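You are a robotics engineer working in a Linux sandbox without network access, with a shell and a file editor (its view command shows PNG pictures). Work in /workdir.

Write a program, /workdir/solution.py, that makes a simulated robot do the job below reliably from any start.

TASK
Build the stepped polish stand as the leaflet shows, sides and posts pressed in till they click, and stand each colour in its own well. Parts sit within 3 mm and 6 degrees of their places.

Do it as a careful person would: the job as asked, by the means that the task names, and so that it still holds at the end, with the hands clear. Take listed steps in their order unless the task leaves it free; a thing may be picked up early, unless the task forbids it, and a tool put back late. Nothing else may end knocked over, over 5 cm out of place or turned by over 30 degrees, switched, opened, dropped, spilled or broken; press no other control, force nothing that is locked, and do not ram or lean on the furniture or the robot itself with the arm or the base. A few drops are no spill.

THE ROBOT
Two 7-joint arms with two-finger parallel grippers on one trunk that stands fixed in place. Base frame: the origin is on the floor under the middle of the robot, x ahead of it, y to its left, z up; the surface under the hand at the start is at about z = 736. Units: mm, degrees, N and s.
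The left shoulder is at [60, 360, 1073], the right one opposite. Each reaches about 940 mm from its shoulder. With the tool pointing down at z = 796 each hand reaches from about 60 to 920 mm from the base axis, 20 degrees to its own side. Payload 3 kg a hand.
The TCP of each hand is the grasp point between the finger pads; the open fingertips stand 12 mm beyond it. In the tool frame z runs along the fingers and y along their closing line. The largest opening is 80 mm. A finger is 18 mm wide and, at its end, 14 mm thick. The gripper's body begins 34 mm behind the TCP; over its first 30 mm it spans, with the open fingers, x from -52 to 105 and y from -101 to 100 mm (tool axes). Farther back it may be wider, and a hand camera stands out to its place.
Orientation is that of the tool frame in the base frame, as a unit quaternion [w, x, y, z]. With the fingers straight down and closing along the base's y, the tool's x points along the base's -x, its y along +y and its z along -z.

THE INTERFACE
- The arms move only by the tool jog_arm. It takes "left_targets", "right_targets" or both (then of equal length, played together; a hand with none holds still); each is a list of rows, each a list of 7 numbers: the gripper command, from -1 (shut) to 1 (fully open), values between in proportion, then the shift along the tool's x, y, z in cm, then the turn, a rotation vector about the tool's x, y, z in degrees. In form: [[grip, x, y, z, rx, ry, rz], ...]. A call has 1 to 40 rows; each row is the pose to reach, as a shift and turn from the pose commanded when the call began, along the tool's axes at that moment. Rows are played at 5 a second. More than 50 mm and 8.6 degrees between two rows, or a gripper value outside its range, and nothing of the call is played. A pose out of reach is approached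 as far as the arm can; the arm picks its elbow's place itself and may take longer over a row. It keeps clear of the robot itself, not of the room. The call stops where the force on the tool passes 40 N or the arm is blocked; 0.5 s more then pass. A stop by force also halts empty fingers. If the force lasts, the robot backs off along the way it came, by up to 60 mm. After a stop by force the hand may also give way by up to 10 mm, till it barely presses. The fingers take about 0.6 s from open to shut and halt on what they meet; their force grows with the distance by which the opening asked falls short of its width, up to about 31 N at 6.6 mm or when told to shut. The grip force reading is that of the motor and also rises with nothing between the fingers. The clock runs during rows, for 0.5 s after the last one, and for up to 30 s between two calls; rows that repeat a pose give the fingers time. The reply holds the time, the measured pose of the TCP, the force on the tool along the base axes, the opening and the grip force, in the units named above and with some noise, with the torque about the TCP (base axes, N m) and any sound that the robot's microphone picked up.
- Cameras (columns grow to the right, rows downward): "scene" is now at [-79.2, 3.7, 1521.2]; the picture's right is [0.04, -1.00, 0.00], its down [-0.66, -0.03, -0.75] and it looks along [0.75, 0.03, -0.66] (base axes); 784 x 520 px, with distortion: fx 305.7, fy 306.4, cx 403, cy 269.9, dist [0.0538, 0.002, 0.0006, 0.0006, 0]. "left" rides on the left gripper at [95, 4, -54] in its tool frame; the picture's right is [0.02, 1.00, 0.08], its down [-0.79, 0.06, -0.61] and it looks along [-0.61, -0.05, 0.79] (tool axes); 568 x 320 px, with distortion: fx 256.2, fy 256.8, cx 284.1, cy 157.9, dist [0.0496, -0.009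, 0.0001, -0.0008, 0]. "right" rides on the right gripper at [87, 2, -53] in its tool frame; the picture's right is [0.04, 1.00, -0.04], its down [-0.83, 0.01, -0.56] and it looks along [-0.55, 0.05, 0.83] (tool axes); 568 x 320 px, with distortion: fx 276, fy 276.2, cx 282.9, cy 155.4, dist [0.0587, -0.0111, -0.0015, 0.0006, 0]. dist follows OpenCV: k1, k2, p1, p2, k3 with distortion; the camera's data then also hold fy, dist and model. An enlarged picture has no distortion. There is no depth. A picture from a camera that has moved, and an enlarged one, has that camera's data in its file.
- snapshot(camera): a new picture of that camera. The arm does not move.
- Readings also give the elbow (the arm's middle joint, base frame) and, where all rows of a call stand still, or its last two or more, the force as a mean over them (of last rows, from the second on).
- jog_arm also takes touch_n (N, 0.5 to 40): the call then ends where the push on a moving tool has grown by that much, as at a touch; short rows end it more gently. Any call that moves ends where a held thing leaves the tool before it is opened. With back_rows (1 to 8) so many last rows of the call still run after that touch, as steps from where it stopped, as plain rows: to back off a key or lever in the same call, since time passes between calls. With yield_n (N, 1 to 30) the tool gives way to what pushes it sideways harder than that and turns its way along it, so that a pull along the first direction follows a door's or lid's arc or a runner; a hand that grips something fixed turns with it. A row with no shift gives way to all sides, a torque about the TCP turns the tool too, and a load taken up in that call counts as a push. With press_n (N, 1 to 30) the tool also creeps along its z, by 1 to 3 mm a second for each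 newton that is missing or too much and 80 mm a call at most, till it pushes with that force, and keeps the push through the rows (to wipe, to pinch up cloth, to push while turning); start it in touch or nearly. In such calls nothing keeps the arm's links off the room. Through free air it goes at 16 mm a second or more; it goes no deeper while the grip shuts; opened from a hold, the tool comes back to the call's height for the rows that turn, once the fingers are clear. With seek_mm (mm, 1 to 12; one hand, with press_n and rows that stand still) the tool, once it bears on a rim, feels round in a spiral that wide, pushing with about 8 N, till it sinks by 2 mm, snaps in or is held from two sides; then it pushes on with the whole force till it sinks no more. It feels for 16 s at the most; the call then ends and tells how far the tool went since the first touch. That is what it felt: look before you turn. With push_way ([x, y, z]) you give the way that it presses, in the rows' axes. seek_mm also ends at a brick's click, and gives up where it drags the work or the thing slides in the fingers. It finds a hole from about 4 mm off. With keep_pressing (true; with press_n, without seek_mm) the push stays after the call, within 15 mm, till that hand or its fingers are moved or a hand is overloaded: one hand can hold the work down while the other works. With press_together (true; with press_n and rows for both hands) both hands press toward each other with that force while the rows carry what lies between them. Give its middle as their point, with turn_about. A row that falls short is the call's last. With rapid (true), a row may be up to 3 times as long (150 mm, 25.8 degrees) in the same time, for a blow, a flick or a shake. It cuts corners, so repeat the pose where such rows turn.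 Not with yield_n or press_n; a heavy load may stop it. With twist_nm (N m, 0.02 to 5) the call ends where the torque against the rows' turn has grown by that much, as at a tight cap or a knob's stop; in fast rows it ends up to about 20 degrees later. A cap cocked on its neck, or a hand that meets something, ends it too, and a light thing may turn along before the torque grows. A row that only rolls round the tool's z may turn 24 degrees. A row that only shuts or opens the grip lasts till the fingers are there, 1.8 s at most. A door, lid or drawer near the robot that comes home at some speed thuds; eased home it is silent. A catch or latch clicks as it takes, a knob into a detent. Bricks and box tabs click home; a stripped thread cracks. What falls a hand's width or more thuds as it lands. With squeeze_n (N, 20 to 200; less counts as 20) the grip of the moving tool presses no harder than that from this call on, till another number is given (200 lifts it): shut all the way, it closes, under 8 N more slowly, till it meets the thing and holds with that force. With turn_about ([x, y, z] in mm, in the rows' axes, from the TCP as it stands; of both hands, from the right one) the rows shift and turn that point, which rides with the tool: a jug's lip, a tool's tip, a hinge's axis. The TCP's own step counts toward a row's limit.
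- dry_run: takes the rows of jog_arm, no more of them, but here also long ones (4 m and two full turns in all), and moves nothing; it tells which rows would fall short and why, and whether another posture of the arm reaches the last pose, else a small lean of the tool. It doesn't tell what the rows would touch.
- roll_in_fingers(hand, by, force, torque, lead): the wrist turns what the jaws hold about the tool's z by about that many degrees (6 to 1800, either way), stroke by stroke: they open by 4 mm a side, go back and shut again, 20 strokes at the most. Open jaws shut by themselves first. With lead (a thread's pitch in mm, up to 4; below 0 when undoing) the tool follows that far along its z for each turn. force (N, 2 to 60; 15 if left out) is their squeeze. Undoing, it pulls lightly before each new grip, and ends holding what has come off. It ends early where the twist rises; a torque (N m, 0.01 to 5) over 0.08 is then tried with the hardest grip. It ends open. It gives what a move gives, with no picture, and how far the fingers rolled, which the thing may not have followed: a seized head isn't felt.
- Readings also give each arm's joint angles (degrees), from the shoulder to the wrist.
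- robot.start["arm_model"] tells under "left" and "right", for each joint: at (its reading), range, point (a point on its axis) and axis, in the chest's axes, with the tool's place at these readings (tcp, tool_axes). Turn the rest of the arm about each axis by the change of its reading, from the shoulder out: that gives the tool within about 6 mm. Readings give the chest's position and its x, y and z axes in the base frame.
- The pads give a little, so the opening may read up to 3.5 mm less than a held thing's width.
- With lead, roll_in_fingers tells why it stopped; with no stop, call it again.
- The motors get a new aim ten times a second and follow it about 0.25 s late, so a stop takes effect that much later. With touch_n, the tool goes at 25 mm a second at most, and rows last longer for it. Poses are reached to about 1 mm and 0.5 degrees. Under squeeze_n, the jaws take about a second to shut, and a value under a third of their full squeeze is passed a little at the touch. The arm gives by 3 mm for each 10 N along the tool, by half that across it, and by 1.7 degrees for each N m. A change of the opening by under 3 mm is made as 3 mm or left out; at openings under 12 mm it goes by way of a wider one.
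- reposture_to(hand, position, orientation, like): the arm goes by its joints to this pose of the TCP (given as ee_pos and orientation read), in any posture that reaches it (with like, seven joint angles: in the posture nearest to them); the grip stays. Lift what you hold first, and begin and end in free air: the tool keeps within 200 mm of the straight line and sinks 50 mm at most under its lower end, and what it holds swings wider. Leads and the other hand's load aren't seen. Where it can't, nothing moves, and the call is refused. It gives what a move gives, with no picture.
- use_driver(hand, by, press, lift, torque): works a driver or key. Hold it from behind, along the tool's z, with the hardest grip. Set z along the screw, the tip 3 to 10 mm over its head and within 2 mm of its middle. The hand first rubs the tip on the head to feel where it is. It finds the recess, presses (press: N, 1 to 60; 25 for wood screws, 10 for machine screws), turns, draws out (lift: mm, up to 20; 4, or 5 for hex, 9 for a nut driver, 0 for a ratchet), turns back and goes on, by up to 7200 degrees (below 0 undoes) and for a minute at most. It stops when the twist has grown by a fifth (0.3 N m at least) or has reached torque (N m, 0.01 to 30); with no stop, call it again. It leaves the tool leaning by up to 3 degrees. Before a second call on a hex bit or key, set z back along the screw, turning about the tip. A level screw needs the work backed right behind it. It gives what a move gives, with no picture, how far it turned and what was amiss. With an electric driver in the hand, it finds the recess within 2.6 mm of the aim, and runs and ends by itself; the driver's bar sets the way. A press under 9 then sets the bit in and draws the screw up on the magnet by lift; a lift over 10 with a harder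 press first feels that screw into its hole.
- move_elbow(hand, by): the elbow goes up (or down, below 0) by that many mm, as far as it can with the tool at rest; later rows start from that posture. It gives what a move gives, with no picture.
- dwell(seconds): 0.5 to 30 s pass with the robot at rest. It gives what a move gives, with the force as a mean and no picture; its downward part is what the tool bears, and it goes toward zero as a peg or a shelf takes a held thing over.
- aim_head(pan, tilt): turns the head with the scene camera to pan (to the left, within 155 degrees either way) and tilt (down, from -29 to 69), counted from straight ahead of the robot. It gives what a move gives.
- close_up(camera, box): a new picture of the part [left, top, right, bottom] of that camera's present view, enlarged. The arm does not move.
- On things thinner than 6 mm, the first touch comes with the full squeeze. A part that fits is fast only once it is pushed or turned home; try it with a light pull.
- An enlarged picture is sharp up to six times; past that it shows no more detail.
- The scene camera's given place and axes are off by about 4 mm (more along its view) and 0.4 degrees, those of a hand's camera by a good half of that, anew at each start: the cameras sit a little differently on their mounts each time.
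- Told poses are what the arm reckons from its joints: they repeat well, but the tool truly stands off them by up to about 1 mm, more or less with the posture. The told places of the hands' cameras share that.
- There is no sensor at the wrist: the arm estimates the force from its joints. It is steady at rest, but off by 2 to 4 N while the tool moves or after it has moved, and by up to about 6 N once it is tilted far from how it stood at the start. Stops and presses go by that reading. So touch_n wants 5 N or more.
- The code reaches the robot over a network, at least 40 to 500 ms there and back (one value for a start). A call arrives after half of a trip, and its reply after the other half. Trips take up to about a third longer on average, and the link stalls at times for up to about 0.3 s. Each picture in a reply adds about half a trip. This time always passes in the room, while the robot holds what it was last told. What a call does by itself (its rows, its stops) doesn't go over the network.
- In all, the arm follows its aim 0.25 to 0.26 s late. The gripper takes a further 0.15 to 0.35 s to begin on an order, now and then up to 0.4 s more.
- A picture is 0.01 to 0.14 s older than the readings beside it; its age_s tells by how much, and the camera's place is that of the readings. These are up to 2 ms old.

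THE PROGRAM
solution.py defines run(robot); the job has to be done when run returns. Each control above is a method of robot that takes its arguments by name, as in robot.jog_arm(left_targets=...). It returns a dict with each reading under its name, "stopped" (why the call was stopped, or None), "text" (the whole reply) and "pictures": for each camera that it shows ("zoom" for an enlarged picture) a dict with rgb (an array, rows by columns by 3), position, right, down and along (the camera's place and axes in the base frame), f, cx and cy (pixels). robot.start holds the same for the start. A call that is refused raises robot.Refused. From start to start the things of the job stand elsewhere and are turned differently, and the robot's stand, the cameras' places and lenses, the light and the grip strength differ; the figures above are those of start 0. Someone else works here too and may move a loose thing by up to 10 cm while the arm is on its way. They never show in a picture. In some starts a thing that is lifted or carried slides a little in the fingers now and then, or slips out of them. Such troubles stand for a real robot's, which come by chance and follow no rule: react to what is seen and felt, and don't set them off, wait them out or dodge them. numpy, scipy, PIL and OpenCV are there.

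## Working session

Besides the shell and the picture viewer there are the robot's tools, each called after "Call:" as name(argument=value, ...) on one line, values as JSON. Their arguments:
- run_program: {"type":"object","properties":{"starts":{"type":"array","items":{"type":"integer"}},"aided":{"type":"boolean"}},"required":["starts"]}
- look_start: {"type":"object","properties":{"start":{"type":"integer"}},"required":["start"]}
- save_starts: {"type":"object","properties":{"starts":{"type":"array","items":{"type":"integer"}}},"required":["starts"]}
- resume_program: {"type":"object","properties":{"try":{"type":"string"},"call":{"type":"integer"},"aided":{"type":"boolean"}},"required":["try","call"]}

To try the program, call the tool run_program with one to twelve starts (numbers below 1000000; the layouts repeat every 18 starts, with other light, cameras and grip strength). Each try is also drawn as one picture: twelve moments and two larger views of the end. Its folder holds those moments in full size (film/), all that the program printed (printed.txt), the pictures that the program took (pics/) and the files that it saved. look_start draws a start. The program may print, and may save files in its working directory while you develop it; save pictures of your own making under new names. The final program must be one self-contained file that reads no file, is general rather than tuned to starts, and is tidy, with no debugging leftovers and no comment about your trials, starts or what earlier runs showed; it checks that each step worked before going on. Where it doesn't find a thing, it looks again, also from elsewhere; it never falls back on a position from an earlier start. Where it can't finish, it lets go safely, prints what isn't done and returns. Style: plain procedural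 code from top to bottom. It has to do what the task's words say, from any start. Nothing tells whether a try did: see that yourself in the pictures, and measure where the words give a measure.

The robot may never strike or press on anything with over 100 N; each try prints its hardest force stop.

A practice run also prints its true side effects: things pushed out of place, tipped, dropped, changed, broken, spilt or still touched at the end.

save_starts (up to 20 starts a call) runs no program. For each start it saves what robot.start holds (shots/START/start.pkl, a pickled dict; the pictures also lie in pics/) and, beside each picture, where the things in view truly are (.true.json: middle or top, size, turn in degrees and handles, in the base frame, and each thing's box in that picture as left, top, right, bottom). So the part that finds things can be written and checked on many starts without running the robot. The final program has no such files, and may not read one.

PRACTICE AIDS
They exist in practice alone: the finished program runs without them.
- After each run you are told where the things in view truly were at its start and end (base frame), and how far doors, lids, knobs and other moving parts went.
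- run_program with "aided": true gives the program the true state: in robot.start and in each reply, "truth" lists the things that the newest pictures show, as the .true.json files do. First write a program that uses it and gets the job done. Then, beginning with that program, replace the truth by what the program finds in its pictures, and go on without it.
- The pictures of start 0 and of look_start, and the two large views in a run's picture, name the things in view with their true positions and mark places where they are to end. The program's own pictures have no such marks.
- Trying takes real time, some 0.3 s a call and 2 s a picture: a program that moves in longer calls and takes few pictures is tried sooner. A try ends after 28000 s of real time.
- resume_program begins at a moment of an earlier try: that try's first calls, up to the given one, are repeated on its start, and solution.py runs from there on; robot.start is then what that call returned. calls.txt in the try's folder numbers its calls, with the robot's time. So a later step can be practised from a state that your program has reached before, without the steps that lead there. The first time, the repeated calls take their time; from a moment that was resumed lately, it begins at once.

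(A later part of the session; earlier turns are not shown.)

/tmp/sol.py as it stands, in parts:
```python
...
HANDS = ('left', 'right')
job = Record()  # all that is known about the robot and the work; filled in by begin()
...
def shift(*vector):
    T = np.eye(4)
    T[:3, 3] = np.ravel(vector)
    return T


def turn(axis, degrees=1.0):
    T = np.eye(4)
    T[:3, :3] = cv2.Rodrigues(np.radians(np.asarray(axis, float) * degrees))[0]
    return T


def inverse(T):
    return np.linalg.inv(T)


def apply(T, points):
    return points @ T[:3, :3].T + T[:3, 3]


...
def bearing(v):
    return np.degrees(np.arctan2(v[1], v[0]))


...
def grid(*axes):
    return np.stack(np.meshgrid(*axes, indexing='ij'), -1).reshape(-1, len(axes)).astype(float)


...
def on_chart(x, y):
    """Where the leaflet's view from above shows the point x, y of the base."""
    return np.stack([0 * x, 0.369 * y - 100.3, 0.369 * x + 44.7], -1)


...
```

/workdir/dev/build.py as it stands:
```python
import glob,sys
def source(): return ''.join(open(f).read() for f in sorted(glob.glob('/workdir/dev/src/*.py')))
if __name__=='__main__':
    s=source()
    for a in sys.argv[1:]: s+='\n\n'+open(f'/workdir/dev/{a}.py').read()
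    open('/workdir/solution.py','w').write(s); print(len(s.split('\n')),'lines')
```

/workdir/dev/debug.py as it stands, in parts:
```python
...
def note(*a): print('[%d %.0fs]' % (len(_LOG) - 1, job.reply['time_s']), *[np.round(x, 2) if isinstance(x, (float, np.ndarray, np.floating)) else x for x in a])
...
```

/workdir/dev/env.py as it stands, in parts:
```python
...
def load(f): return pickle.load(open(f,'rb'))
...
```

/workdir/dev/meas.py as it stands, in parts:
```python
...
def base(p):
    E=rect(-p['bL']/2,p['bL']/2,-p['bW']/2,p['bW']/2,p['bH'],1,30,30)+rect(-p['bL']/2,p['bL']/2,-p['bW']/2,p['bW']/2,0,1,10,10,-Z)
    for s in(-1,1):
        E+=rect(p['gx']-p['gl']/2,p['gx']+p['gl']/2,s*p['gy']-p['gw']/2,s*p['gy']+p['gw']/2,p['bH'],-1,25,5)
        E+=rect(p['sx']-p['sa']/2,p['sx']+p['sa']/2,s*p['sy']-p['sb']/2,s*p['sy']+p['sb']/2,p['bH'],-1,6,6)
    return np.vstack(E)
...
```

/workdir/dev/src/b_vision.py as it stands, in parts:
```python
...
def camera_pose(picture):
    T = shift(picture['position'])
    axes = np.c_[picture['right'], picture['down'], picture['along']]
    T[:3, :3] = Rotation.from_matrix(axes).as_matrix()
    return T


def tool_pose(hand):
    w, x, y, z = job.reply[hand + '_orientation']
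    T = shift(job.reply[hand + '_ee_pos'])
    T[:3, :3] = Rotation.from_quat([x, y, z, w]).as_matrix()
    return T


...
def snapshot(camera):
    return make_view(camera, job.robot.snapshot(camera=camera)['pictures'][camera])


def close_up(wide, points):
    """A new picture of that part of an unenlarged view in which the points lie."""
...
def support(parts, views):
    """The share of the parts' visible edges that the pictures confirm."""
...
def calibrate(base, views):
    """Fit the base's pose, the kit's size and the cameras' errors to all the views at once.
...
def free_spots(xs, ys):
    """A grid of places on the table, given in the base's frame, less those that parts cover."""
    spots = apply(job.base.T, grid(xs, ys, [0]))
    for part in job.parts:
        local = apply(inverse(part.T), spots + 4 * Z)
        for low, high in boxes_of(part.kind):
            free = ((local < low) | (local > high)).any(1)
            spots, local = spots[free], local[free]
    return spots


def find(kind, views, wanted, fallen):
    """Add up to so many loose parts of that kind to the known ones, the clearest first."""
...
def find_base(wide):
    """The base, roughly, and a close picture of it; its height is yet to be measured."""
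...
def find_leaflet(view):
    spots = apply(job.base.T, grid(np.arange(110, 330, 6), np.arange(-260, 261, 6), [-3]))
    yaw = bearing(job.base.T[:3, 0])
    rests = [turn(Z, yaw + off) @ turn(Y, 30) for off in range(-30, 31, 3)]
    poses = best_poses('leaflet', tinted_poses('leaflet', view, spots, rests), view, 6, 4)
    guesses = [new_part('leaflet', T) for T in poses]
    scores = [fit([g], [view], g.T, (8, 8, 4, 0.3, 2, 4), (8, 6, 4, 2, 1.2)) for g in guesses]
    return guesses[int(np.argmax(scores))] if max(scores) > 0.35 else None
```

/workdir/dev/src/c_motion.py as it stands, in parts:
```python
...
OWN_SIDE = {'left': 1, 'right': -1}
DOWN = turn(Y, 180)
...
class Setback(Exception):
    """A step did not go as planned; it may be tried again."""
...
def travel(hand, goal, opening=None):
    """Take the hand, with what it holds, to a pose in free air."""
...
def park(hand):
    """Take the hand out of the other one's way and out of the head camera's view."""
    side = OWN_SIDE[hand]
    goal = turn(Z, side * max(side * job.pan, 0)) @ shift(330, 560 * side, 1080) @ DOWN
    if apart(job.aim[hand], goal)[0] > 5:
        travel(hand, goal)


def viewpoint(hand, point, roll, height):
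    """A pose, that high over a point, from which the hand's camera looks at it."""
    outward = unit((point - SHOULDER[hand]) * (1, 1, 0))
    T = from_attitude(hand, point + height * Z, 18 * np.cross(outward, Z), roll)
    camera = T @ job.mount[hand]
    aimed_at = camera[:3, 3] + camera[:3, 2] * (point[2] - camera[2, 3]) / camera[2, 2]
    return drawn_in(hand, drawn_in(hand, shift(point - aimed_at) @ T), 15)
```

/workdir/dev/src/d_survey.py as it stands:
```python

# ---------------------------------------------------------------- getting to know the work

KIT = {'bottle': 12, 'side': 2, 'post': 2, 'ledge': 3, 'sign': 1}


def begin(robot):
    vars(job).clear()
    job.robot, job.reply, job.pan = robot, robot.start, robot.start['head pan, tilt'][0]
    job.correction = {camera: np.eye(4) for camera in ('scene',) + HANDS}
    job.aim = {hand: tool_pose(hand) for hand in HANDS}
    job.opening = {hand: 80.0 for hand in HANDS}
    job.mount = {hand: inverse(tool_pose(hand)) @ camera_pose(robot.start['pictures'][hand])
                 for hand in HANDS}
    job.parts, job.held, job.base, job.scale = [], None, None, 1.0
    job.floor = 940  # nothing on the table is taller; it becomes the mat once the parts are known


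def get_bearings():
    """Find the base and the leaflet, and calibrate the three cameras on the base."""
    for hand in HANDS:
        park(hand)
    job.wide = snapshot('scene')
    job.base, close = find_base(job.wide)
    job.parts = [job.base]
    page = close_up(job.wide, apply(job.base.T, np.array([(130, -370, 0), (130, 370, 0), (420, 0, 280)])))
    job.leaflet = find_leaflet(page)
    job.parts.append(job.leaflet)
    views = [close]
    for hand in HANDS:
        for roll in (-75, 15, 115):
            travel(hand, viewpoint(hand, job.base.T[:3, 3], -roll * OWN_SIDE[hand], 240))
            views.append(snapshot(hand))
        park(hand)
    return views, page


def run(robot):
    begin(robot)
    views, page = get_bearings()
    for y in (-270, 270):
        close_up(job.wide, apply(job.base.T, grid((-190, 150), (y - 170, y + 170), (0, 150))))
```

```bash
cd /workdir/dev && python3 - <<'E'
s=open('src/b_vision.py').read()
import re
s=re.sub(r"    job\.dbg = .*\n","",s)
s=s.replace("spots = apply(job.base.T, grid(xs, ys, [0]))","spots = apply(job.mat, grid(xs, ys, [0]))").replace("given in the base's frame, less","given in the mat's frame, less")
s=s.replace("""    spots = apply(job.base.T, grid(np.arange(110, 330, 6), np.arange(-260, 261, 6), [-3]))
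    yaw = bearing(job.base.T[:3, 0])""","""    spots = apply(job.mat, grid(np.arange(110, 330, 6), np.arange(-260, 261, 6), [-3]))
    yaw = bearing(job.mat[:3, 0])""").replace("(8, 8, 4, 0.3, 2, 4)","(8, 8, 1, 0.3, 2, 4)")
open('src/b_vision.py','w').write(s)
s=open('src/c_motion.py').read()
s=s.replace("""    side = OWN_SIDE[hand]
    goal = turn(Z, side * max(side * job.pan, 0)) @ shift(330, 560 * side, 1080) @ DOWN
""","""    goal = shift(330, 560 * OWN_SIDE[hand], 1080) @ DOWN
""")
open('src/c_motion.py','w').write(s)
open('src/d_survey.py','w').write('''

# ---------------------------------------------------------------- getting to know the work

KIT = {'ledge': 3, 'sign': 1, 'bottle': 12, 'side': 2, 'post': 2}


def on_mat(x, y, z=0.0):
    return apply(job.mat, np.array([x, y, z]))


def look_at(hand, point, roll, height):
    travel(hand, viewpoint(hand, point, -roll * OWN_SIDE[hand], height), 80)
    return snapshot(hand)


def get_bearings():
    """Find the base and the leaflet, and calibrate the three cameras on the base."""
    for hand in HANDS:
        park(hand)
    job.parts, job.wide = [], snapshot('scene')
    job.base, view = find_base(job.wide)
    if job.base is None:
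        raise Setback('the base was not found')
    job.parts, job.mat, views = [job.base], job.base.T, [view]
    look_at_leaflet()
    for hand in HANDS:
        views += [look_at(hand, on_mat(0, 0), roll, 240) for roll in (115, -75)]
        park(hand)
    if calibrate(job.base, views) < 0.65:
        raise Setback('the pictures of the base do not agree')
    job.mat = job.base.T


def look_at_leaflet():
    view = close_up(job.wide, np.array([on_mat(130, -370), on_mat(130, 370), on_mat(420, 0, 280)]))
    job.parts = [p for p in job.parts if p.kind != 'leaflet']
    leaflet = find_leaflet(view)
    if leaflet is None:
        raise Setback('the leaflet was not found')
    job.parts.append(leaflet)
    return leaflet, view


def look_from_head():
    """Close pictures of the mat's right, middle and left, with the hands out of the way."""
    for hand in HANDS:
        park(hand)
    return [close_up(job.wide, apply(job.mat, grid((-190, 150), (y - 170, y + 170), (0, 150))))
            for y in (-270, 0, 270)]


def look_from_hands():
    views = []
    for hand in HANDS:
        views.append(look_at(hand, on_mat(0, 270 * OWN_SIDE[hand]), 30, 280))
        park(hand)
    return views


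def survey():
    views = look_from_head() + look_from_hands()
    for kind, count in KIT.items():
        find(kind, views, count - sum(p.kind == kind for p in job.parts), False)
        note(kind, np.array([support([p], views) for p in job.parts if p.kind == kind]))
    leaflet, view = look_at_leaflet()
    close_up(job.wide, apply(leaflet.T, on_chart(np.zeros(1), np.zeros(1))))


def begin(robot):
    vars(job).clear()
    job.robot, job.reply = robot, robot.start
    job.correction = {camera: np.eye(4) for camera in ('scene',) + HANDS}
    job.aim = {hand: tool_pose(hand) for hand in HANDS}
    job.opening = {hand: 80.0 for hand in HANDS}
    job.mount = {hand: inverse(tool_pose(hand)) @ camera_pose(robot.start['pictures'][hand])
                 for hand in HANDS}
    job.parts, job.held, job.base, job.scale = [], None, None, 1.0
    job.floor = 940  # nothing on the table is taller; it becomes the mat once the parts are known


def run(robot):
    begin(robot)
    get_bearings()
    survey()
''')
E
python3 build.py debug
```

```text
956 lines
```

Call:
run_program(starts=[0,1,2,3,5,6,7,8,9,10,11,12])

```text
start 0: the program ran to its end; ended at 101 s after 26 calls; force stops 0; side effects: none; picture: runs/015_start0/film.png
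truly, at the start (base frame, mm): header sign middle [829.0, 291.0, 768.0], turned 92.0 degrees; bottle ledge middle [613.0, 293.0, 750.0], turned 83.0 degrees; black tester bottle middle [692.0, -127.0, 779.0], turned 102.0 degrees; beige tester bottle middle [729.0, -305.0, 779.0], turned -9.0 degrees; pink tester bottle middle [607.0, -124.0, 779.0], turned -77.0 degrees; red tester bottle middle [729.0, -114.0, 779.0], turned 50.0 degrees; bottle ledge middle [692.0, 281.0, 750.0], turned 90.0 degrees; teal tester bottle middle [671.0, -259.0, 779.0], turned -120.0 degrees; yellow tester bottle middle [676.0, -311.0, 779.0], turned -32.0 degrees; blue tester bottle middle [638.0, -289.0, 779.0], turned 62.0 degrees; purple tester bottle middle [733.0, -254.0, 779.0], turned 60.0 degrees; bottle ledge middle [768.0, 280.0, 750.0], turned 97.0 degrees; green tester bottle middle [723.0, -176.0, 779.0], turned 109.0 degrees; white tester bottle middle [634.0, -240.0, 779.0], turned -39.0 degrees; brown tester bottle middle [676.0, -172.0, 779.0], turned -115.0 degrees; orange tester bottle middle [638.0, -194.0, 779.0], turned 77.0 degrees
truly, at the end (base frame, mm): header sign middle [829.0, 291.0, 768.0], turned 92.0 degrees; bottle ledge middle [613.0, 293.0, 750.0], turned 83.0 degrees; black tester bottle middle [692.0, -127.0, 779.0], turned 102.0 degrees; beige tester bottle middle [729.0, -305.0, 779.0], turned -9.0 degrees; pink tester bottle middle [607.0, -124.0, 779.0], turned -77.0 degrees; red tester bottle middle [729.0, -114.0, 779.0], turned 50.0 degrees; bottle ledge middle [692.0, 281.0, 750.0], turned 90.0 degrees; teal tester bottle middle [671.0, -259.0, 779.0], turned -120.0 degrees; yellow tester bottle middle [676.0, -311.0, 779.0],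 turned -32.0 degrees; blue tester bottle middle [638.0, -289.0, 779.0], turned 62.0 degrees; purple tester bottle middle [733.0, -254.0, 779.0], turned 60.0 degrees; bottle ledge middle [768.0, 280.0, 750.0], turned 97.0 degrees; green tester bottle middle [723.0, -176.0, 779.0], turned 109.0 degrees; white tester bottle middle [634.0, -240.0, 779.0], turned -39.0 degrees; brown tester bottle middle [676.0, -172.0, 779.0], turned -115.0 degrees; orange tester bottle middle [638.0, -194.0, 779.0], turned 77.0 degrees

start 1: the program ran to its end; ended at 108 s after 26 calls; force stops 0; side effects: none; picture: runs/015_start1/film.png
truly, at the start (base frame, mm): header sign middle [869.0, 101.0, 779.0], turned 78.0 degrees; bottle ledge middle [652.0, 158.0, 760.0], turned 88.0 degrees; green tester bottle middle [625.0, -265.0, 790.0], turned -153.0 degrees; beige tester bottle middle [625.0, -418.0, 790.0], turned 72.0 degrees; pink tester bottle middle [643.0, -311.0, 790.0], turned -8.0 degrees; red tester bottle middle [614.0, -488.0, 790.0], turned 142.0 degrees; bottle ledge middle [722.0, 119.0, 760.0], turned 77.0 degrees; blue tester bottle middle [593.0, -387.0, 790.0], turned 17.0 degrees; teal tester bottle middle [537.0, -387.0, 790.0], turned -123.0 degrees; black tester bottle middle [550.0, -482.0, 790.0], turned -150.0 degrees; orange tester bottle middle [537.0, -347.0, 790.0], turned -27.0 degrees; bottle ledge middle [791.0, 123.0, 760.0], turned 73.0 degrees; purple tester bottle middle [633.0, -360.0, 790.0], turned 11.0 degrees; white tester bottle middle [596.0, -319.0, 790.0], turned -103.0 degrees; brown tester bottle middle [563.0, -257.0, 790.0], turned 176.0 degrees; yellow tester bottle middle [528.0, -443.0, 790.0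], turned 26.0 degrees
truly, at the end (base frame, mm): header sign middle [869.0, 101.0, 779.0], turned 78.0 degrees; bottle ledge middle [652.0, 158.0, 760.0], turned 88.0 degrees; green tester bottle middle [625.0, -265.0, 790.0], turned -153.0 degrees; beige tester bottle middle [625.0, -418.0, 790.0], turned 72.0 degrees; pink tester bottle middle [643.0, -311.0, 790.0], turned -8.0 degrees; red tester bottle middle [614.0, -488.0, 790.0], turned 142.0 degrees; bottle ledge middle [722.0, 119.0, 760.0], turned 77.0 degrees; blue tester bottle middle [593.0, -387.0, 790.0], turned 17.0 degrees; teal tester bottle middle [537.0, -387.0, 790.0], turned -123.0 degrees; black tester bottle middle [550.0, -482.0, 790.0], turned -150.0 degrees; orange tester bottle middle [537.0, -347.0, 790.0], turned -27.0 degrees; bottle ledge middle [791.0, 123.0, 760.0], turned 73.0 degrees; purple tester bottle middle [633.0, -360.0, 790.0], turned 11.0 degrees; white tester bottle middle [596.0, -319.0, 790.0], turned -103.0 degrees; brown tester bottle middle [563.0, -257.0, 790.0], turned 176.0 degrees; yellow tester bottle middle [528.0, -443.0, 790.0], turned 26.0 degrees

start 2: the program ran to its end; ended at 107 s after 26 calls; force stops 0; side effects: none; picture: runs/015_start2/film.png
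truly, at the start (base frame, mm): header sign middle [805.0, 313.0, 777.0], turned 93.0 degrees; bottle ledge middle [580.0, 303.0, 758.0], turned 79.0 degrees; black tester bottle middle [695.0, -92.0, 787.0], turned 92.0 degrees; beige tester bottle middle [712.0, -249.0, 787.0], turned 110.0 degrees; pink tester bottle middle [649.0, -308.0, 787.0], turned -92.0 degrees; red tester bottle middle [734.0, -294.0, 787.0], turned 67.0 degrees; bottle ledge middle [658.0, 283.0, 758.0], turned 86.0 degrees; teal tester bottle middle [643.0, -105.0, 787.0], turned 132.0 degrees; yellow tester bottle middle [607.0, -174.0, 787.0], turned 174.0 degrees; blue tester bottle middle [648.0, -160.0, 787.0], turned -126.0 degrees; purple tester bottle middle [596.0, -218.0, 787.0], turned -74.0 degrees; bottle ledge middle [731.0, 331.0, 758.0], turned 94.0 degrees; green tester bottle middle [699.0, -177.0, 787.0], turned 107.0 degrees; white tester bottle middle [624.0, -278.0, 787.0], turned -61.0 degrees; brown tester bottle middle [587.0, -99.0, 787.0], turned 157.0 degrees; orange tester bottle middle [650.0, -238.0, 787.0], turned 14.0 degrees
truly, at the end (base frame, mm): header sign middle [805.0, 313.0, 777.0], turned 93.0 degrees; bottle ledge middle [580.0, 303.0, 758.0], turned 79.0 degrees; black tester bottle middle [695.0, -92.0, 787.0], turned 92.0 degrees; beige tester bottle middle [712.0, -249.0, 787.0], turned 110.0 degrees; pink tester bottle middle [649.0, -308.0, 787.0], turned -92.0 degrees; red tester bottle middle [734.0, -294.0, 787.0], turned 67.0 degrees; bottle ledge middle [658.0, 283.0, 758.0], turned 86.0 degrees; teal tester bottle middle [643.0, -105.0, 787.0], turned 132.0 degrees; yellow tester bottle middle [607.0, -174.0, 787.0], turned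 174.0 degrees; blue tester bottle middle [648.0, -160.0, 787.0], turned -126.0 degrees; purple tester bottle middle [596.0, -218.0, 787.0], turned -74.0 degrees; bottle ledge middle [731.0, 331.0, 758.0], turned 94.0 degrees; green tester bottle middle [699.0, -177.0, 787.0], turned 107.0 degrees; white tester bottle middle [624.0, -278.0, 787.0], turned -61.0 degrees; brown tester bottle middle [587.0, -99.0, 787.0], turned 157.0 degrees; orange tester bottle middle [650.0, -238.0, 787.0], turned 14.0 degrees

start 3: the program ran to its end; ended at 100 s after 26 calls; force stops 0; side effects: none; picture: runs/015_start3/film.png
truly, at the start (base frame, mm): header sign middle [814.0, 322.0, 780.0], turned 93.0 degrees; bottle ledge middle [576.0, 316.0, 760.0], turned 94.0 degrees; white tester bottle middle [707.0, -314.0, 791.0], turned -57.0 degrees; beige tester bottle middle [708.0, -114.0, 791.0], turned -177.0 degrees; pink tester bottle middle [593.0, -327.0, 791.0], turned -27.0 degrees; red tester bottle middle [599.0, -213.0, 791.0], turned 81.0 degrees; bottle ledge middle [646.0, 308.0, 760.0], turned 96.0 degrees; black tester bottle middle [590.0, -277.0, 791.0], turned -72.0 degrees; blue tester bottle middle [582.0, -118.0, 791.0], turned -139.0 degrees; teal tester bottle middle [659.0, -172.0, 791.0], turned -171.0 degrees; orange tester bottle middle [733.0, -261.0, 791.0], turned -164.0 degrees; bottle ledge middle [744.0, 293.0, 760.0], turned 77.0 degrees; purple tester bottle middle [704.0, -210.0, 791.0], turned -113.0 degrees; yellow tester bottle middle [675.0, -273.0, 791.0], turned 51.0 degrees; brown tester bottle middle [660.0, -335.0, 791.0], turned -4.0 degrees; green tester bottle middle [669.0, -131.0, 791.0],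 turned 178.0 degrees
truly, at the end (base frame, mm): header sign middle [814.0, 322.0, 780.0], turned 93.0 degrees; bottle ledge middle [576.0, 316.0, 760.0], turned 94.0 degrees; white tester bottle middle [707.0, -314.0, 791.0], turned -57.0 degrees; beige tester bottle middle [708.0, -114.0, 791.0], turned -177.0 degrees; pink tester bottle middle [593.0, -327.0, 791.0], turned -27.0 degrees; red tester bottle middle [599.0, -213.0, 791.0], turned 81.0 degrees; bottle ledge middle [646.0, 308.0, 760.0], turned 96.0 degrees; black tester bottle middle [590.0, -277.0, 791.0], turned -72.0 degrees; blue tester bottle middle [582.0, -118.0, 791.0], turned -139.0 degrees; teal tester bottle middle [659.0, -172.0, 791.0], turned -171.0 degrees; orange tester bottle middle [733.0, -261.0, 791.0], turned -164.0 degrees; bottle ledge middle [744.0, 293.0, 760.0], turned 77.0 degrees; purple tester bottle middle [704.0, -210.0, 791.0], turned -113.0 degrees; yellow tester bottle middle [675.0, -273.0, 791.0], turned 51.0 degrees; brown tester bottle middle [660.0, -335.0, 791.0], turned -4.0 degrees; green tester bottle middle [669.0, -131.0, 791.0], turned 178.0 degrees

start 5: the program ran to its end; ended at 98 s after 26 calls; force stops 0; side effects: none; picture: runs/015_start5/film.png
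truly, at the start (base frame, mm): header sign middle [799.0, 323.0, 774.0], turned 86.0 degrees; bottle ledge middle [579.0, 306.0, 754.0], turned 101.0 degrees; green tester bottle middle [595.0, -230.0, 785.0], turned -64.0 degrees; beige tester bottle middle [587.0, -173.0, 785.0], turned 88.0 degrees; pink tester bottle middle [649.0, -289.0, 785.0], turned -100.0 degrees; red tester bottle middle [722.0, -218.0, 785.0], turned 62.0 degrees; bottle ledge middle [647.0, 311.0, 754.0], turned 101.0 degrees; blue tester bottle middle [597.0, -294.0, 785.0], turned 74.0 degrees; teal tester bottle middle [654.0, -247.0, 785.0], turned -134.0 degrees; black tester bottle middle [634.0, -180.0, 785.0], turned -149.0 degrees; orange tester bottle middle [717.0, -288.0, 785.0], turned 23.0 degrees; bottle ledge middle [745.0, 307.0, 754.0], turned 87.0 degrees; purple tester bottle middle [598.0, -97.0, 785.0], turned -5.0 degrees; white tester bottle middle [648.0, -95.0, 785.0], turned -6.0 degrees; brown tester bottle middle [718.0, -158.0, 785.0], turned -102.0 degrees; yellow tester bottle middle [730.0, -107.0, 785.0], turned 66.0 degrees
truly, at the end (base frame, mm): header sign middle [799.0, 323.0, 774.0], turned 86.0 degrees; bottle ledge middle [579.0, 306.0, 754.0], turned 101.0 degrees; green tester bottle middle [595.0, -230.0, 785.0], turned -64.0 degrees; beige tester bottle middle [587.0, -173.0, 785.0], turned 88.0 degrees; pink tester bottle middle [649.0, -289.0, 785.0], turned -100.0 degrees; red tester bottle middle [722.0, -218.0, 785.0], turned 62.0 degrees; bottle ledge middle [647.0, 311.0, 754.0], turned 101.0 degrees; blue tester bottle middle [597.0, -294.0, 785.0], turned 74.0 degrees; teal tester bottle middle [654.0, -247.0, 785.0],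 turned -134.0 degrees; black tester bottle middle [634.0, -180.0, 785.0], turned -149.0 degrees; orange tester bottle middle [717.0, -288.0, 785.0], turned 23.0 degrees; bottle ledge middle [745.0, 307.0, 754.0], turned 87.0 degrees; purple tester bottle middle [598.0, -97.0, 785.0], turned -5.0 degrees; white tester bottle middle [648.0, -95.0, 785.0], turned -6.0 degrees; brown tester bottle middle [718.0, -158.0, 785.0], turned -102.0 degrees; yellow tester bottle middle [730.0, -107.0, 785.0], turned 66.0 degrees

start 6: the program ran to its end; ended at 49 s after 15 calls; force stops 0; side effects: none; picture: runs/015_start6/film.png
truly, at the start (base frame, mm): header sign middle [885.0, 84.0, 766.0], turned 77.0 degrees; bottle ledge middle [665.0, 149.0, 747.0], turned -110.0 degrees; black tester bottle middle [576.0, -265.0, 777.0], turned 151.0 degrees; beige tester bottle middle [679.0, -353.0, 777.0], turned -138.0 degrees; pink tester bottle middle [602.0, -400.0, 777.0], turned 62.0 degrees; red tester bottle middle [539.0, -334.0, 777.0], turned -151.0 degrees; bottle ledge middle [751.0, 122.0, 747.0], turned 78.0 degrees; white tester bottle middle [625.0, -267.0, 777.0], turned -83.0 degrees; orange tester bottle middle [663.0, -400.0, 777.0], turned -93.0 degrees; blue tester bottle middle [610.0, -361.0, 777.0], turned -139.0 degrees; teal tester bottle middle [560.0, -384.0, 777.0], turned 59.0 degrees; bottle ledge middle [809.0, 80.0, 747.0], turned 72.0 degrees; green tester bottle middle [586.0, -484.0, 777.0], turned 141.0 degrees; purple tester bottle middle [518.0, -484.0, 777.0], turned 164.0 degrees; brown tester bottle middle [693.0, -307.0, 777.0], turned -48.0 degrees; yellow tester bottle middle [655.0, -482.0, 777.0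], turned 91.0 degrees
truly, at the end (base frame, mm): header sign middle [885.0, 84.0, 766.0], turned 77.0 degrees; bottle ledge middle [665.0, 149.0, 747.0], turned -110.0 degrees; black tester bottle middle [576.0, -265.0, 777.0], turned 151.0 degrees; beige tester bottle middle [679.0, -353.0, 777.0], turned -138.0 degrees; pink tester bottle middle [602.0, -400.0, 777.0], turned 62.0 degrees; red tester bottle middle [539.0, -334.0, 777.0], turned -151.0 degrees; bottle ledge middle [751.0, 122.0, 747.0], turned 78.0 degrees; white tester bottle middle [625.0, -267.0, 777.0], turned -83.0 degrees; orange tester bottle middle [663.0, -400.0, 777.0], turned -93.0 degrees; blue tester bottle middle [610.0, -361.0, 777.0], turned -139.0 degrees; teal tester bottle middle [560.0, -384.0, 777.0], turned 59.0 degrees; bottle ledge middle [809.0, 80.0, 747.0], turned 72.0 degrees; green tester bottle middle [586.0, -484.0, 777.0], turned 141.0 degrees; purple tester bottle middle [518.0, -484.0, 777.0], turned 164.0 degrees; brown tester bottle middle [693.0, -307.0, 777.0], turned -48.0 degrees; yellow tester bottle middle [655.0, -482.0, 777.0], turned 91.0 degrees

start 7: the program ran to its end; ended at 111 s after 26 calls; force stops 0; side effects: none; picture: runs/015_start7/film.png
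truly, at the start (base frame, mm): header sign middle [745.0, 444.0, 775.0], turned 102.0 degrees; bottle ledge middle [534.0, 386.0, 756.0], turned 107.0 degrees; purple tester bottle middle [678.0, 16.0, 786.0], turned -62.0 degrees; beige tester bottle middle [760.0, -124.0, 786.0], turned 55.0 degrees; pink tester bottle middle [763.0, -188.0, 786.0], turned -13.0 degrees; red tester bottle middle [620.0, -122.0, 786.0], turned -148.0 degrees; bottle ledge middle [600.0, 425.0, 756.0], turned -75.0 degrees; black tester bottle middle [724.0, 4.0, 786.0], turned 105.0 degrees; orange tester bottle middle [673.0, -72.0, 786.0], turned -101.0 degrees; blue tester bottle middle [702.0, -113.0, 786.0], turned 172.0 degrees; green tester bottle middle [628.0, -57.0, 786.0], turned 178.0 degrees; bottle ledge middle [681.0, 404.0, 756.0], turned 107.0 degrees; white tester bottle middle [603.0, -14.0, 786.0], turned -102.0 degrees; yellow tester bottle middle [685.0, -181.0, 786.0], turned -2.0 degrees; brown tester bottle middle [650.0, -221.0, 786.0], turned 12.0 degrees; teal tester bottle middle [716.0, -40.0, 786.0], turned 163.0 degrees
truly, at the end (base frame, mm): header sign middle [745.0, 444.0, 775.0], turned 102.0 degrees; bottle ledge middle [534.0, 386.0, 756.0], turned 107.0 degrees; purple tester bottle middle [678.0, 16.0, 786.0], turned -62.0 degrees; beige tester bottle middle [760.0, -124.0, 786.0], turned 55.0 degrees; pink tester bottle middle [763.0, -188.0, 786.0], turned -13.0 degrees; red tester bottle middle [620.0, -122.0, 786.0], turned -148.0 degrees; bottle ledge middle [600.0, 425.0, 756.0], turned -75.0 degrees; black tester bottle middle [724.0, 4.0, 786.0], turned 105.0 degrees; orange tester bottle middle [673.0, -72.0, 786.0], turned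 -101.0 degrees; blue tester bottle middle [702.0, -113.0, 786.0], turned 172.0 degrees; green tester bottle middle [628.0, -57.0, 786.0], turned 178.0 degrees; bottle ledge middle [681.0, 404.0, 756.0], turned 107.0 degrees; white tester bottle middle [603.0, -14.0, 786.0], turned -102.0 degrees; yellow tester bottle middle [685.0, -181.0, 786.0], turned -2.0 degrees; brown tester bottle middle [650.0, -221.0, 786.0], turned 12.0 degrees; teal tester bottle middle [716.0, -40.0, 786.0], turned 163.0 degrees

start 8: the program ran to its end; ended at 31 s after 11 calls; force stops 0; side effects: none; picture: runs/015_start8/film.png
truly, at the start (base frame, mm): header sign middle [585.0, 645.0, 768.0], turned 121.0 degrees; bottle ledge middle [417.0, 528.0, 749.0], turned -59.0 degrees; green tester bottle middle [708.0, 253.0, 778.0], turned 165.0 degrees; beige tester bottle middle [772.0, 149.0, 778.0], turned -25.0 degrees; pink tester bottle middle [786.0, 96.0, 778.0], turned 164.0 degrees; red tester bottle middle [658.0, 163.0, 778.0], turned 25.0 degrees; bottle ledge middle [473.0, 571.0, 749.0], turned 118.0 degrees; blue tester bottle middle [699.0, 45.0, 778.0], turned -51.0 degrees; teal tester bottle middle [602.0, 184.0, 778.0], turned -100.0 degrees; black tester bottle middle [662.0, 96.0, 778.0], turned -167.0 degrees; orange tester bottle middle [741.0, 39.0, 778.0], turned 62.0 degrees; bottle ledge middle [523.0, 620.0, 749.0], turned 127.0 degrees; purple tester bottle middle [623.0, 121.0, 778.0], turned 136.0 degrees; white tester bottle middle [702.0, 108.0, 778.0], turned 176.0 degrees; brown tester bottle middle [639.0, 210.0, 778.0], turned 153.0 degrees; yellow tester bottle middle [745.0, 193.0, 778.0], turned 162.0 degrees
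truly, at the end (base frame, mm): header sign middle [585.0, 645.0, 768.0], turned 121.0 degrees; bottle ledge middle [417.0, 528.0, 749.0], turned -59.0 degrees; green tester bottle middle [708.0, 253.0, 778.0], turned 165.0 degrees; beige tester bottle middle [772.0, 149.0, 778.0], turned -25.0 degrees; pink tester bottle middle [786.0, 96.0, 778.0], turned 164.0 degrees; red tester bottle middle [658.0, 163.0, 778.0], turned 25.0 degrees; bottle ledge middle [473.0, 571.0, 749.0], turned 118.0 degrees; blue tester bottle middle [699.0, 45.0, 778.0], turned -51.0 degrees; teal tester bottle middle [602.0, 184.0, 778.0], turned -100.0 degrees; black tester bottle middle [662.0, 96.0, 778.0], turned -167.0 degrees; orange tester bottle middle [741.0, 39.0, 778.0], turned 62.0 degrees; bottle ledge middle [523.0, 620.0, 749.0], turned 127.0 degrees; purple tester bottle middle [623.0, 121.0, 778.0], turned 136.0 degrees; white tester bottle middle [702.0, 108.0, 778.0], turned 176.0 degrees; brown tester bottle middle [639.0, 210.0, 778.0], turned 153.0 degrees; yellow tester bottle middle [745.0, 193.0, 778.0], turned 162.0 degrees

start 9: the program ran to its end; ended at 96 s after 26 calls; force stops 0; side effects: none; picture: runs/015_start9/film.png
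truly, at the start (base frame, mm): header sign middle [853.0, 164.0, 780.0], turned 83.0 degrees; bottle ledge middle [621.0, 203.0, 761.0], turned 82.0 degrees; black tester bottle middle [599.0, -441.0, 791.0], turned -31.0 degrees; beige tester bottle middle [621.0, -376.0, 791.0], turned -20.0 degrees; pink tester bottle middle [581.0, -282.0, 791.0], turned 78.0 degrees; red tester bottle middle [647.0, -442.0, 791.0], turned -87.0 degrees; bottle ledge middle [688.0, 177.0, 761.0], turned 73.0 degrees; teal tester bottle middle [556.0, -225.0, 791.0], turned -125.0 degrees; yellow tester bottle middle [693.0, -233.0, 791.0], turned 66.0 degrees; blue tester bottle middle [633.0, -295.0, 791.0], turned -99.0 degrees; purple tester bottle middle [621.0, -251.0, 791.0], turned -129.0 degrees; bottle ledge middle [792.0, 175.0, 761.0], turned 85.0 degrees; green tester bottle middle [673.0, -277.0, 791.0], turned 76.0 degrees; white tester bottle middle [660.0, -358.0, 791.0], turned -125.0 degrees; brown tester bottle middle [567.0, -406.0, 791.0], turned -175.0 degrees; orange tester bottle middle [566.0, -343.0, 791.0], turned 109.0 degrees
truly, at the end (base frame, mm): header sign middle [853.0, 164.0, 780.0], turned 83.0 degrees; bottle ledge middle [621.0, 203.0, 761.0], turned 82.0 degrees; black tester bottle middle [599.0, -441.0, 791.0], turned -31.0 degrees; beige tester bottle middle [621.0, -376.0, 791.0], turned -20.0 degrees; pink tester bottle middle [581.0, -282.0, 791.0], turned 78.0 degrees; red tester bottle middle [647.0, -442.0, 791.0], turned -87.0 degrees; bottle ledge middle [688.0, 177.0, 761.0], turned 73.0 degrees; teal tester bottle middle [556.0, -225.0, 791.0], turned -125.0 degrees; yellow tester bottle middle [693.0, -233.0, 791.0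], turned 66.0 degrees; blue tester bottle middle [633.0, -295.0, 791.0], turned -99.0 degrees; purple tester bottle middle [621.0, -251.0, 791.0], turned -129.0 degrees; bottle ledge middle [792.0, 175.0, 761.0], turned 85.0 degrees; green tester bottle middle [673.0, -277.0, 791.0], turned 76.0 degrees; white tester bottle middle [660.0, -358.0, 791.0], turned -125.0 degrees; brown tester bottle middle [567.0, -406.0, 791.0], turned -175.0 degrees; orange tester bottle middle [566.0, -343.0, 791.0], turned 109.0 degrees

start 10: the program ran to its end; ended at 99 s after 26 calls; force stops 0; side effects: none; picture: runs/015_start10/film.png
truly, at the start (base frame, mm): header sign middle [782.0, 460.0, 775.0], turned 103.0 degrees; bottle ledge middle [547.0, 429.0, 755.0], turned 96.0 degrees; blue tester bottle middle [760.0, -47.0, 785.0], turned -80.0 degrees; beige tester bottle middle [763.0, -164.0, 785.0], turned -88.0 degrees; pink tester bottle middle [676.0, -195.0, 785.0], turned 111.0 degrees; red tester bottle middle [646.0, -77.0, 785.0], turned 75.0 degrees; bottle ledge middle [630.0, 443.0, 755.0], turned 106.0 degrees; black tester bottle middle [775.0, -99.0, 785.0], turned 87.0 degrees; white tester bottle middle [643.0, 6.0, 785.0], turned -115.0 degrees; orange tester bottle middle [725.0, -145.0, 785.0], turned -97.0 degrees; teal tester bottle middle [677.0, -131.0, 785.0], turned -148.0 degrees; bottle ledge middle [702.0, 458.0, 755.0], turned 110.0 degrees; yellow tester bottle middle [813.0, -152.0, 785.0], turned 31.0 degrees; purple tester bottle middle [710.0, -63.0, 785.0], turned 115.0 degrees; brown tester bottle middle [782.0, 26.0, 785.0], turned -19.0 degrees; green tester bottle middle [723.0, 19.0, 785.0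], turned -173.0 degrees
truly, at the end (base frame, mm): header sign middle [782.0, 460.0, 775.0], turned 103.0 degrees; bottle ledge middle [547.0, 429.0, 755.0], turned 96.0 degrees; blue tester bottle middle [760.0, -47.0, 785.0], turned -80.0 degrees; beige tester bottle middle [763.0, -164.0, 785.0], turned -88.0 degrees; pink tester bottle middle [676.0, -195.0, 785.0], turned 111.0 degrees; red tester bottle middle [646.0, -77.0, 785.0], turned 75.0 degrees; bottle ledge middle [630.0, 443.0, 755.0], turned 106.0 degrees; black tester bottle middle [775.0, -99.0, 785.0], turned 87.0 degrees; white tester bottle middle [643.0, 6.0, 785.0], turned -115.0 degrees; orange tester bottle middle [725.0, -145.0, 785.0], turned -97.0 degrees; teal tester bottle middle [677.0, -131.0, 785.0], turned -148.0 degrees; bottle ledge middle [702.0, 458.0, 755.0], turned 110.0 degrees; yellow tester bottle middle [813.0, -152.0, 785.0], turned 31.0 degrees; purple tester bottle middle [710.0, -63.0, 785.0], turned 115.0 degrees; brown tester bottle middle [782.0, 26.0, 785.0], turned -19.0 degrees; green tester bottle middle [723.0, 19.0, 785.0], turned -173.0 degrees

start 11: the program ran to its end; ended at 98 s after 26 calls; force stops 0; side effects: none; picture: runs/015_start11/film.png
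truly, at the start (base frame, mm): header sign middle [778.0, 471.0, 770.0], turned 104.0 degrees; bottle ledge middle [554.0, 399.0, 751.0], turned 94.0 degrees; green tester bottle middle [703.0, -37.0, 781.0], turned 175.0 degrees; beige tester bottle middle [697.0, -209.0, 781.0], turned -10.0 degrees; pink tester bottle middle [800.0, -84.0, 781.0], turned -80.0 degrees; red tester bottle middle [665.0, -85.0, 781.0], turned -24.0 degrees; bottle ledge middle [624.0, 428.0, 751.0], turned 99.0 degrees; blue tester bottle middle [729.0, -138.0, 781.0], turned -15.0 degrees; teal tester bottle middle [771.0, 1.0, 781.0], turned 35.0 degrees; black tester bottle middle [791.0, -166.0, 781.0], turned 153.0 degrees; orange tester bottle middle [657.0, 3.0, 781.0], turned -40.0 degrees; bottle ledge middle [703.0, 439.0, 751.0], turned 91.0 degrees; purple tester bottle middle [692.0, -120.0, 781.0], turned -19.0 degrees; white tester bottle middle [739.0, -198.0, 781.0], turned 175.0 degrees; brown tester bottle middle [715.0, 28.0, 781.0], turned 1.0 degrees; yellow tester bottle middle [775.0, -42.0, 781.0], turned -171.0 degrees
truly, at the end (base frame, mm): header sign middle [778.0, 471.0, 770.0], turned 104.0 degrees; bottle ledge middle [554.0, 399.0, 751.0], turned 94.0 degrees; green tester bottle middle [703.0, -37.0, 781.0], turned 175.0 degrees; beige tester bottle middle [697.0, -209.0, 781.0], turned -10.0 degrees; pink tester bottle middle [800.0, -84.0, 781.0], turned -80.0 degrees; red tester bottle middle [665.0, -85.0, 781.0], turned -24.0 degrees; bottle ledge middle [624.0, 428.0, 751.0], turned 99.0 degrees; blue tester bottle middle [729.0, -138.0, 781.0], turned -15.0 degrees; teal tester bottle middle [771.0, 1.0, 781.0], turned 35.0 degrees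; black tester bottle middle [791.0, -166.0, 781.0], turned 153.0 degrees; orange tester bottle middle [657.0, 3.0, 781.0], turned -40.0 degrees; bottle ledge middle [703.0, 439.0, 751.0], turned 91.0 degrees; purple tester bottle middle [692.0, -120.0, 781.0], turned -19.0 degrees; white tester bottle middle [739.0, -198.0, 781.0], turned 175.0 degrees; brown tester bottle middle [715.0, 28.0, 781.0], turned 1.0 degrees; yellow tester bottle middle [775.0, -42.0, 781.0], turned -171.0 degrees

start 12: the program ran to its end; ended at 99 s after 26 calls; force stops 0; side effects: none; picture: runs/015_start12/film.png
truly, at the start (base frame, mm): header sign middle [833.0, 170.0, 779.0], turned 77.0 degrees; bottle ledge middle [645.0, 208.0, 761.0], turned 75.0 degrees; purple tester bottle middle [617.0, -416.0, 790.0], turned 49.0 degrees; beige tester bottle middle [658.0, -427.0, 790.0], turned 2.0 degrees; pink tester bottle middle [657.0, -362.0, 790.0], turned -139.0 degrees; red tester bottle middle [591.0, -215.0, 790.0], turned 15.0 degrees; bottle ledge middle [725.0, 178.0, 761.0], turned 77.0 degrees; black tester bottle middle [651.0, -206.0, 790.0], turned -112.0 degrees; orange tester bottle middle [573.0, -339.0, 790.0], turned -162.0 degrees; blue tester bottle middle [582.0, -271.0, 790.0], turned 11.0 degrees; green tester bottle middle [705.0, -235.0, 790.0], turned 55.0 degrees; bottle ledge middle [798.0, 186.0, 761.0], turned 75.0 degrees; white tester bottle middle [636.0, -286.0, 790.0], turned 146.0 degrees; yellow tester bottle middle [541.0, -395.0, 790.0], turned 95.0 degrees; brown tester bottle middle [630.0, -330.0, 790.0], turned 53.0 degrees; teal tester bottle middle [678.0, -280.0, 790.0], turned -57.0 degrees
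truly, at the end (base frame, mm): header sign middle [833.0, 170.0, 779.0], turned 77.0 degrees; bottle ledge middle [645.0, 208.0, 761.0], turned 75.0 degrees; purple tester bottle middle [617.0, -416.0, 790.0], turned 49.0 degrees; beige tester bottle middle [658.0, -427.0, 790.0], turned 2.0 degrees; pink tester bottle middle [657.0, -362.0, 790.0], turned -139.0 degrees; red tester bottle middle [591.0, -215.0, 790.0], turned 15.0 degrees; bottle ledge middle [725.0, 178.0, 761.0], turned 77.0 degrees; black tester bottle middle [651.0, -206.0, 790.0], turned -112.0 degrees; orange tester bottle middle [573.0, -339.0, 790.0], turned -162.0 degrees; blue tester bottle middle [582.0, -271.0, 790.0], turned 11.0 degrees; green tester bottle middle [705.0, -235.0, 790.0], turned 55.0 degrees; bottle ledge middle [798.0, 186.0, 761.0], turned 75.0 degrees; white tester bottle middle [636.0, -286.0, 790.0], turned 146.0 degrees; yellow tester bottle middle [541.0, -395.0, 790.0], turned 95.0 degrees; brown tester bottle middle [630.0, -330.0, 790.0], turned 53.0 degrees; teal tester bottle middle [678.0, -280.0, 790.0], turned -57.0 degrees
```

```bash
cd /workdir; for s in 0 1 2 3 5 6 7 8 9 10 11 12; do echo "== $s: $(grep -v '^\s*$' runs/015_start$s/printed.txt | grep -v '^  ' | sed 's/\[[0-9]* [0-9]*s\] //; s/bottle \[.* \(0[.0-9]* *0[.0-9]* *\)\]/bottle \1/' | tr '\n' ' ')"; done; python3 -c "
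import pickle
for s in (6,8):
    L,S=pickle.load(open(f'runs/015_start{s}/log.pkl','rb'))
    print(s,L[-1][0],list(L[-1][1]));print('\n'.join(l for l in L[-1][2]['text'].split('\n') if 'reach' in l or 'ee_pos' in l or 'joint' in l))
"
```

```text
== 0: ledge [0.97 0.97 0.96] sign [0.82] bottle 0.8  0.82 side [0.85 0.75] post [0.82 0.78] cpu 81 
== 1: ledge [0.97 0.93 0.92] sign [0.77] bottle 0.83 0.79 side [0.79 0.81] post [0.67 0.66] cpu 75 
== 2: ledge [0.95 0.94 0.94] sign [0.78] bottle 0.78 0.75 side [0.84 0.77] post [0.71 0.69] cpu 71 
== 3: ledge [0.97 0.95 0.94] sign [0.72] bottle 0.84 0.79 side [0.83 0.77] post [0.72 0.72] cpu 78 
== 5: ledge [0.94 0.93 0.91] sign [0.82] bottle 0.78 0.75 side [0.83 0.79] post [0.75 0.7 ] cpu 64 
== 6: Traceback (most recent call last): <run_path>.Setback: the pictures of the base do not agree cpu 6 
== 7: ledge [0.95 0.94 0.91] sign [0.84] bottle 0.79 0.76 side [0.88 0.75] post [0.72 0.72] cpu 78 
== 8: Traceback (most recent call last): <run_path>.Setback: stopped in row 8 (right hand): the arm was blocked; the commanded pose is now the measured one cpu 4 
== 9: ledge [0.97 0.95 0.94] sign [0.78] bottle 0.8  0.8  side [0.85 0.85] post [0.72 0.71] cpu 69 
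== 10: ledge [0.98 0.95 0.94] sign [0.8] bottle 0.76 0.73 side [0.82 0.78] post [0.75 0.72] cpu 76 
== 11: ledge [0.96 0.96 0.95] sign [0.81] bottle 0.82 0.79 side [0.87 0.78] post [0.71] cpu 61 
== 12: ledge [0.91 0.9  0.9 ] sign [0.71] bottle 0.73 0.69 side [0.78 0.77] post [0.75 0.66] cpu 63 
6 jog_arm ['right_targets']
left_ee_pos: [329.4, 559.6, 1080.3]
left_joint angles: [34.4, -73.9, -52.6, 148.6, -49.9, 93.9, 9.9]
right_ee_pos: [329.8, -560.8, 1079.7]
right_joint angles: [8.9, -50.8, -39.1, 151.7, -30.6, 74.5, -9.1]
right joints allow a turn about the tool's z of: [210.0, -230.0]
8 jog_arm ['right_targets']
left_ee_pos: [329.7, 559.3, 1080.3]
left_joint angles: [-20.7, -40.4, -14.3, 153.3, -9.9, 66.7, -27.6]
right_ee_pos: [376.1, -416.0, 1063.3]
right_joint angles: [11.4, -45.8, -21.1, 158.4, -14.4, 64.1, -46.1]
right joints allow a turn about the tool's z of: [230.0, -200.0]
```

```bash
cd /workdir && cat runs/015_start8/calls.txt; python3 -c "
import pickle,numpy as np
np.set_printoptions(precision=1,suppress=True,linewidth=200)
L,S=pickle.load(open(f'runs/015_start8/log.pkl','rb'))
print(L[-1][2]['text']); print(np.array(L[-1][1]['right_targets'])[:12]); print(L[-2][2].get('right_joint angles'))
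print(L[0][2]['arm_model']['right'])
"; ls runs/015_start8/film
```

```text
1 2.0 s jog_arm
2 7.2 s jog_arm
3 7.4 s snapshot
4 8.2 s close_up
5 9.9 s close_up
6 16.7 s jog_arm
7 16.8 s snapshot
8 24.4 s jog_arm
9 24.6 s snapshot
10 27.9 s jog_arm
11 31.0 s jog_arm
time_s: 31.0
left_ee_pos: [329.7, 559.3, 1080.3]
left_orientation: [0.0, -0.001, 1.0, -0.002]
left_force: [0.3, 2.2, 1.6]
left_moment: [-0.23, -0.04, -0.11]
left_finger_gap: 80.1
left_finger_force: 0.1
left_joint angles: [-20.7, -40.4, -14.3, 153.3, -9.9, 66.7, -27.6]
left_elbow: [-82.0, 328.0, 1365.0]
right_ee_pos: [376.1, -416.0, 1063.3]
right_orientation: [0.024, -0.41, 0.912, 0.008]
right_force: [1.0, -0.3, 0.5]
right_moment: [-0.05, 0.27, -0.06]
right_finger_gap: 80.1
right_finger_force: 0.0
right_joint angles: [11.4, -45.8, -21.1, 158.4, -14.4, 64.1, -46.1]
right_elbow: [-104.0, -423.1, 1348.0]
right joints allow a turn about the tool's z of: [230.0, -200.0]
the right forearm leant on something, up to 24 N
chest position: [0.2, -0.4, 1072.9]
chest axes: [[1.0, 0.0, 0.0], [0.0, 1.0, 0.0004], [0.0, -0.0004, 1.0]]
head pan, tilt: [25.7, 43.1]
stops so far: 1
stopped in row 8 (right hand): the arm was blocked; the commanded pose is now the measured one
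[[  1.   -0.7   2.3   0.3  -0.2  -0.5  -7.7]
 [  1.   -1.5   4.6   0.5  -0.3  -1.  -15.4]
 [  1.   -2.2   6.9   0.8  -0.5  -1.5 -23.1]
 [  1.   -2.9   9.2   1.1  -0.6  -2.  -30.8]
 [  1.   -3.7  11.5   1.3  -0.8  -2.5 -38.5]
 [  1.   -4.4  13.8   1.6  -1.   -3.  -46.2]
 [  1.   -5.1  16.1   1.8  -1.1  -3.5 -53.9]
 [  1.   -5.9  18.4   2.1  -1.3  -4.1 -61.6]
 [  1.   -6.6  20.8   2.4  -1.5  -4.6 -69.3]
 [  1.   -7.4  23.3   2.7  -1.   -5.3 -76.6]
 [  1.   -8.3  25.9   3.   -0.6  -6.1 -83.8]
 [  1.   -9.1  28.5   3.3  -0.2  -6.9 -91.1]]
[-6.7, -43.7, -26.5, 152.8, -19.2, 69.1, -19.5]
{'at': [30.07, 26.02, 4.77, 82.24, -2.21, 71.8, 35.04], 'range': [[-164.0, 164.0], [-99.0, 99.0], [-164.0, 164.0], [6.0, 174.0], [-164.0, 164.0], [-33.0, 179.0], [-209.0, 119.0]], 'point': [[60.0, -360.0, 0.0], [60.0, -360.0, 0.0], [180.0, -290.5, 284.0], [240.5, -247.6, 247.9], [562.0, -25.9, 206.5], [562.0, -25.9, 206.5], [634.1, 24.7, 99.5]], 'axis': [[0.0, 0.0, 1.0], [-0.5011, 0.8654, 0.0], [0.3797, 0.2198, 0.8986], [-0.5641, 0.8249, 0.0365], [0.7778, 0.5457, -0.3119], [-0.5743, 0.8186, -0.0001], [0.0005, 0.0001, -1.0]], 'slides': [False, False, False, False, False, False, False], 'tcp': [634.2, 24.7, -0.5], 'tool_axes': [[-1.0, -0.0002, -0.0005], [-0.0002, 1.0, 0.0001], [0.0005, 0.0001, -1.0]]}
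00_0s.png
01_7s.png
02_7s.png
03_7s.png
04_7s.png
05_17s.png
06_17s.png
07_24s.png
08_24s.png
09_31s.png
10_31s.png
11_31s.png
```

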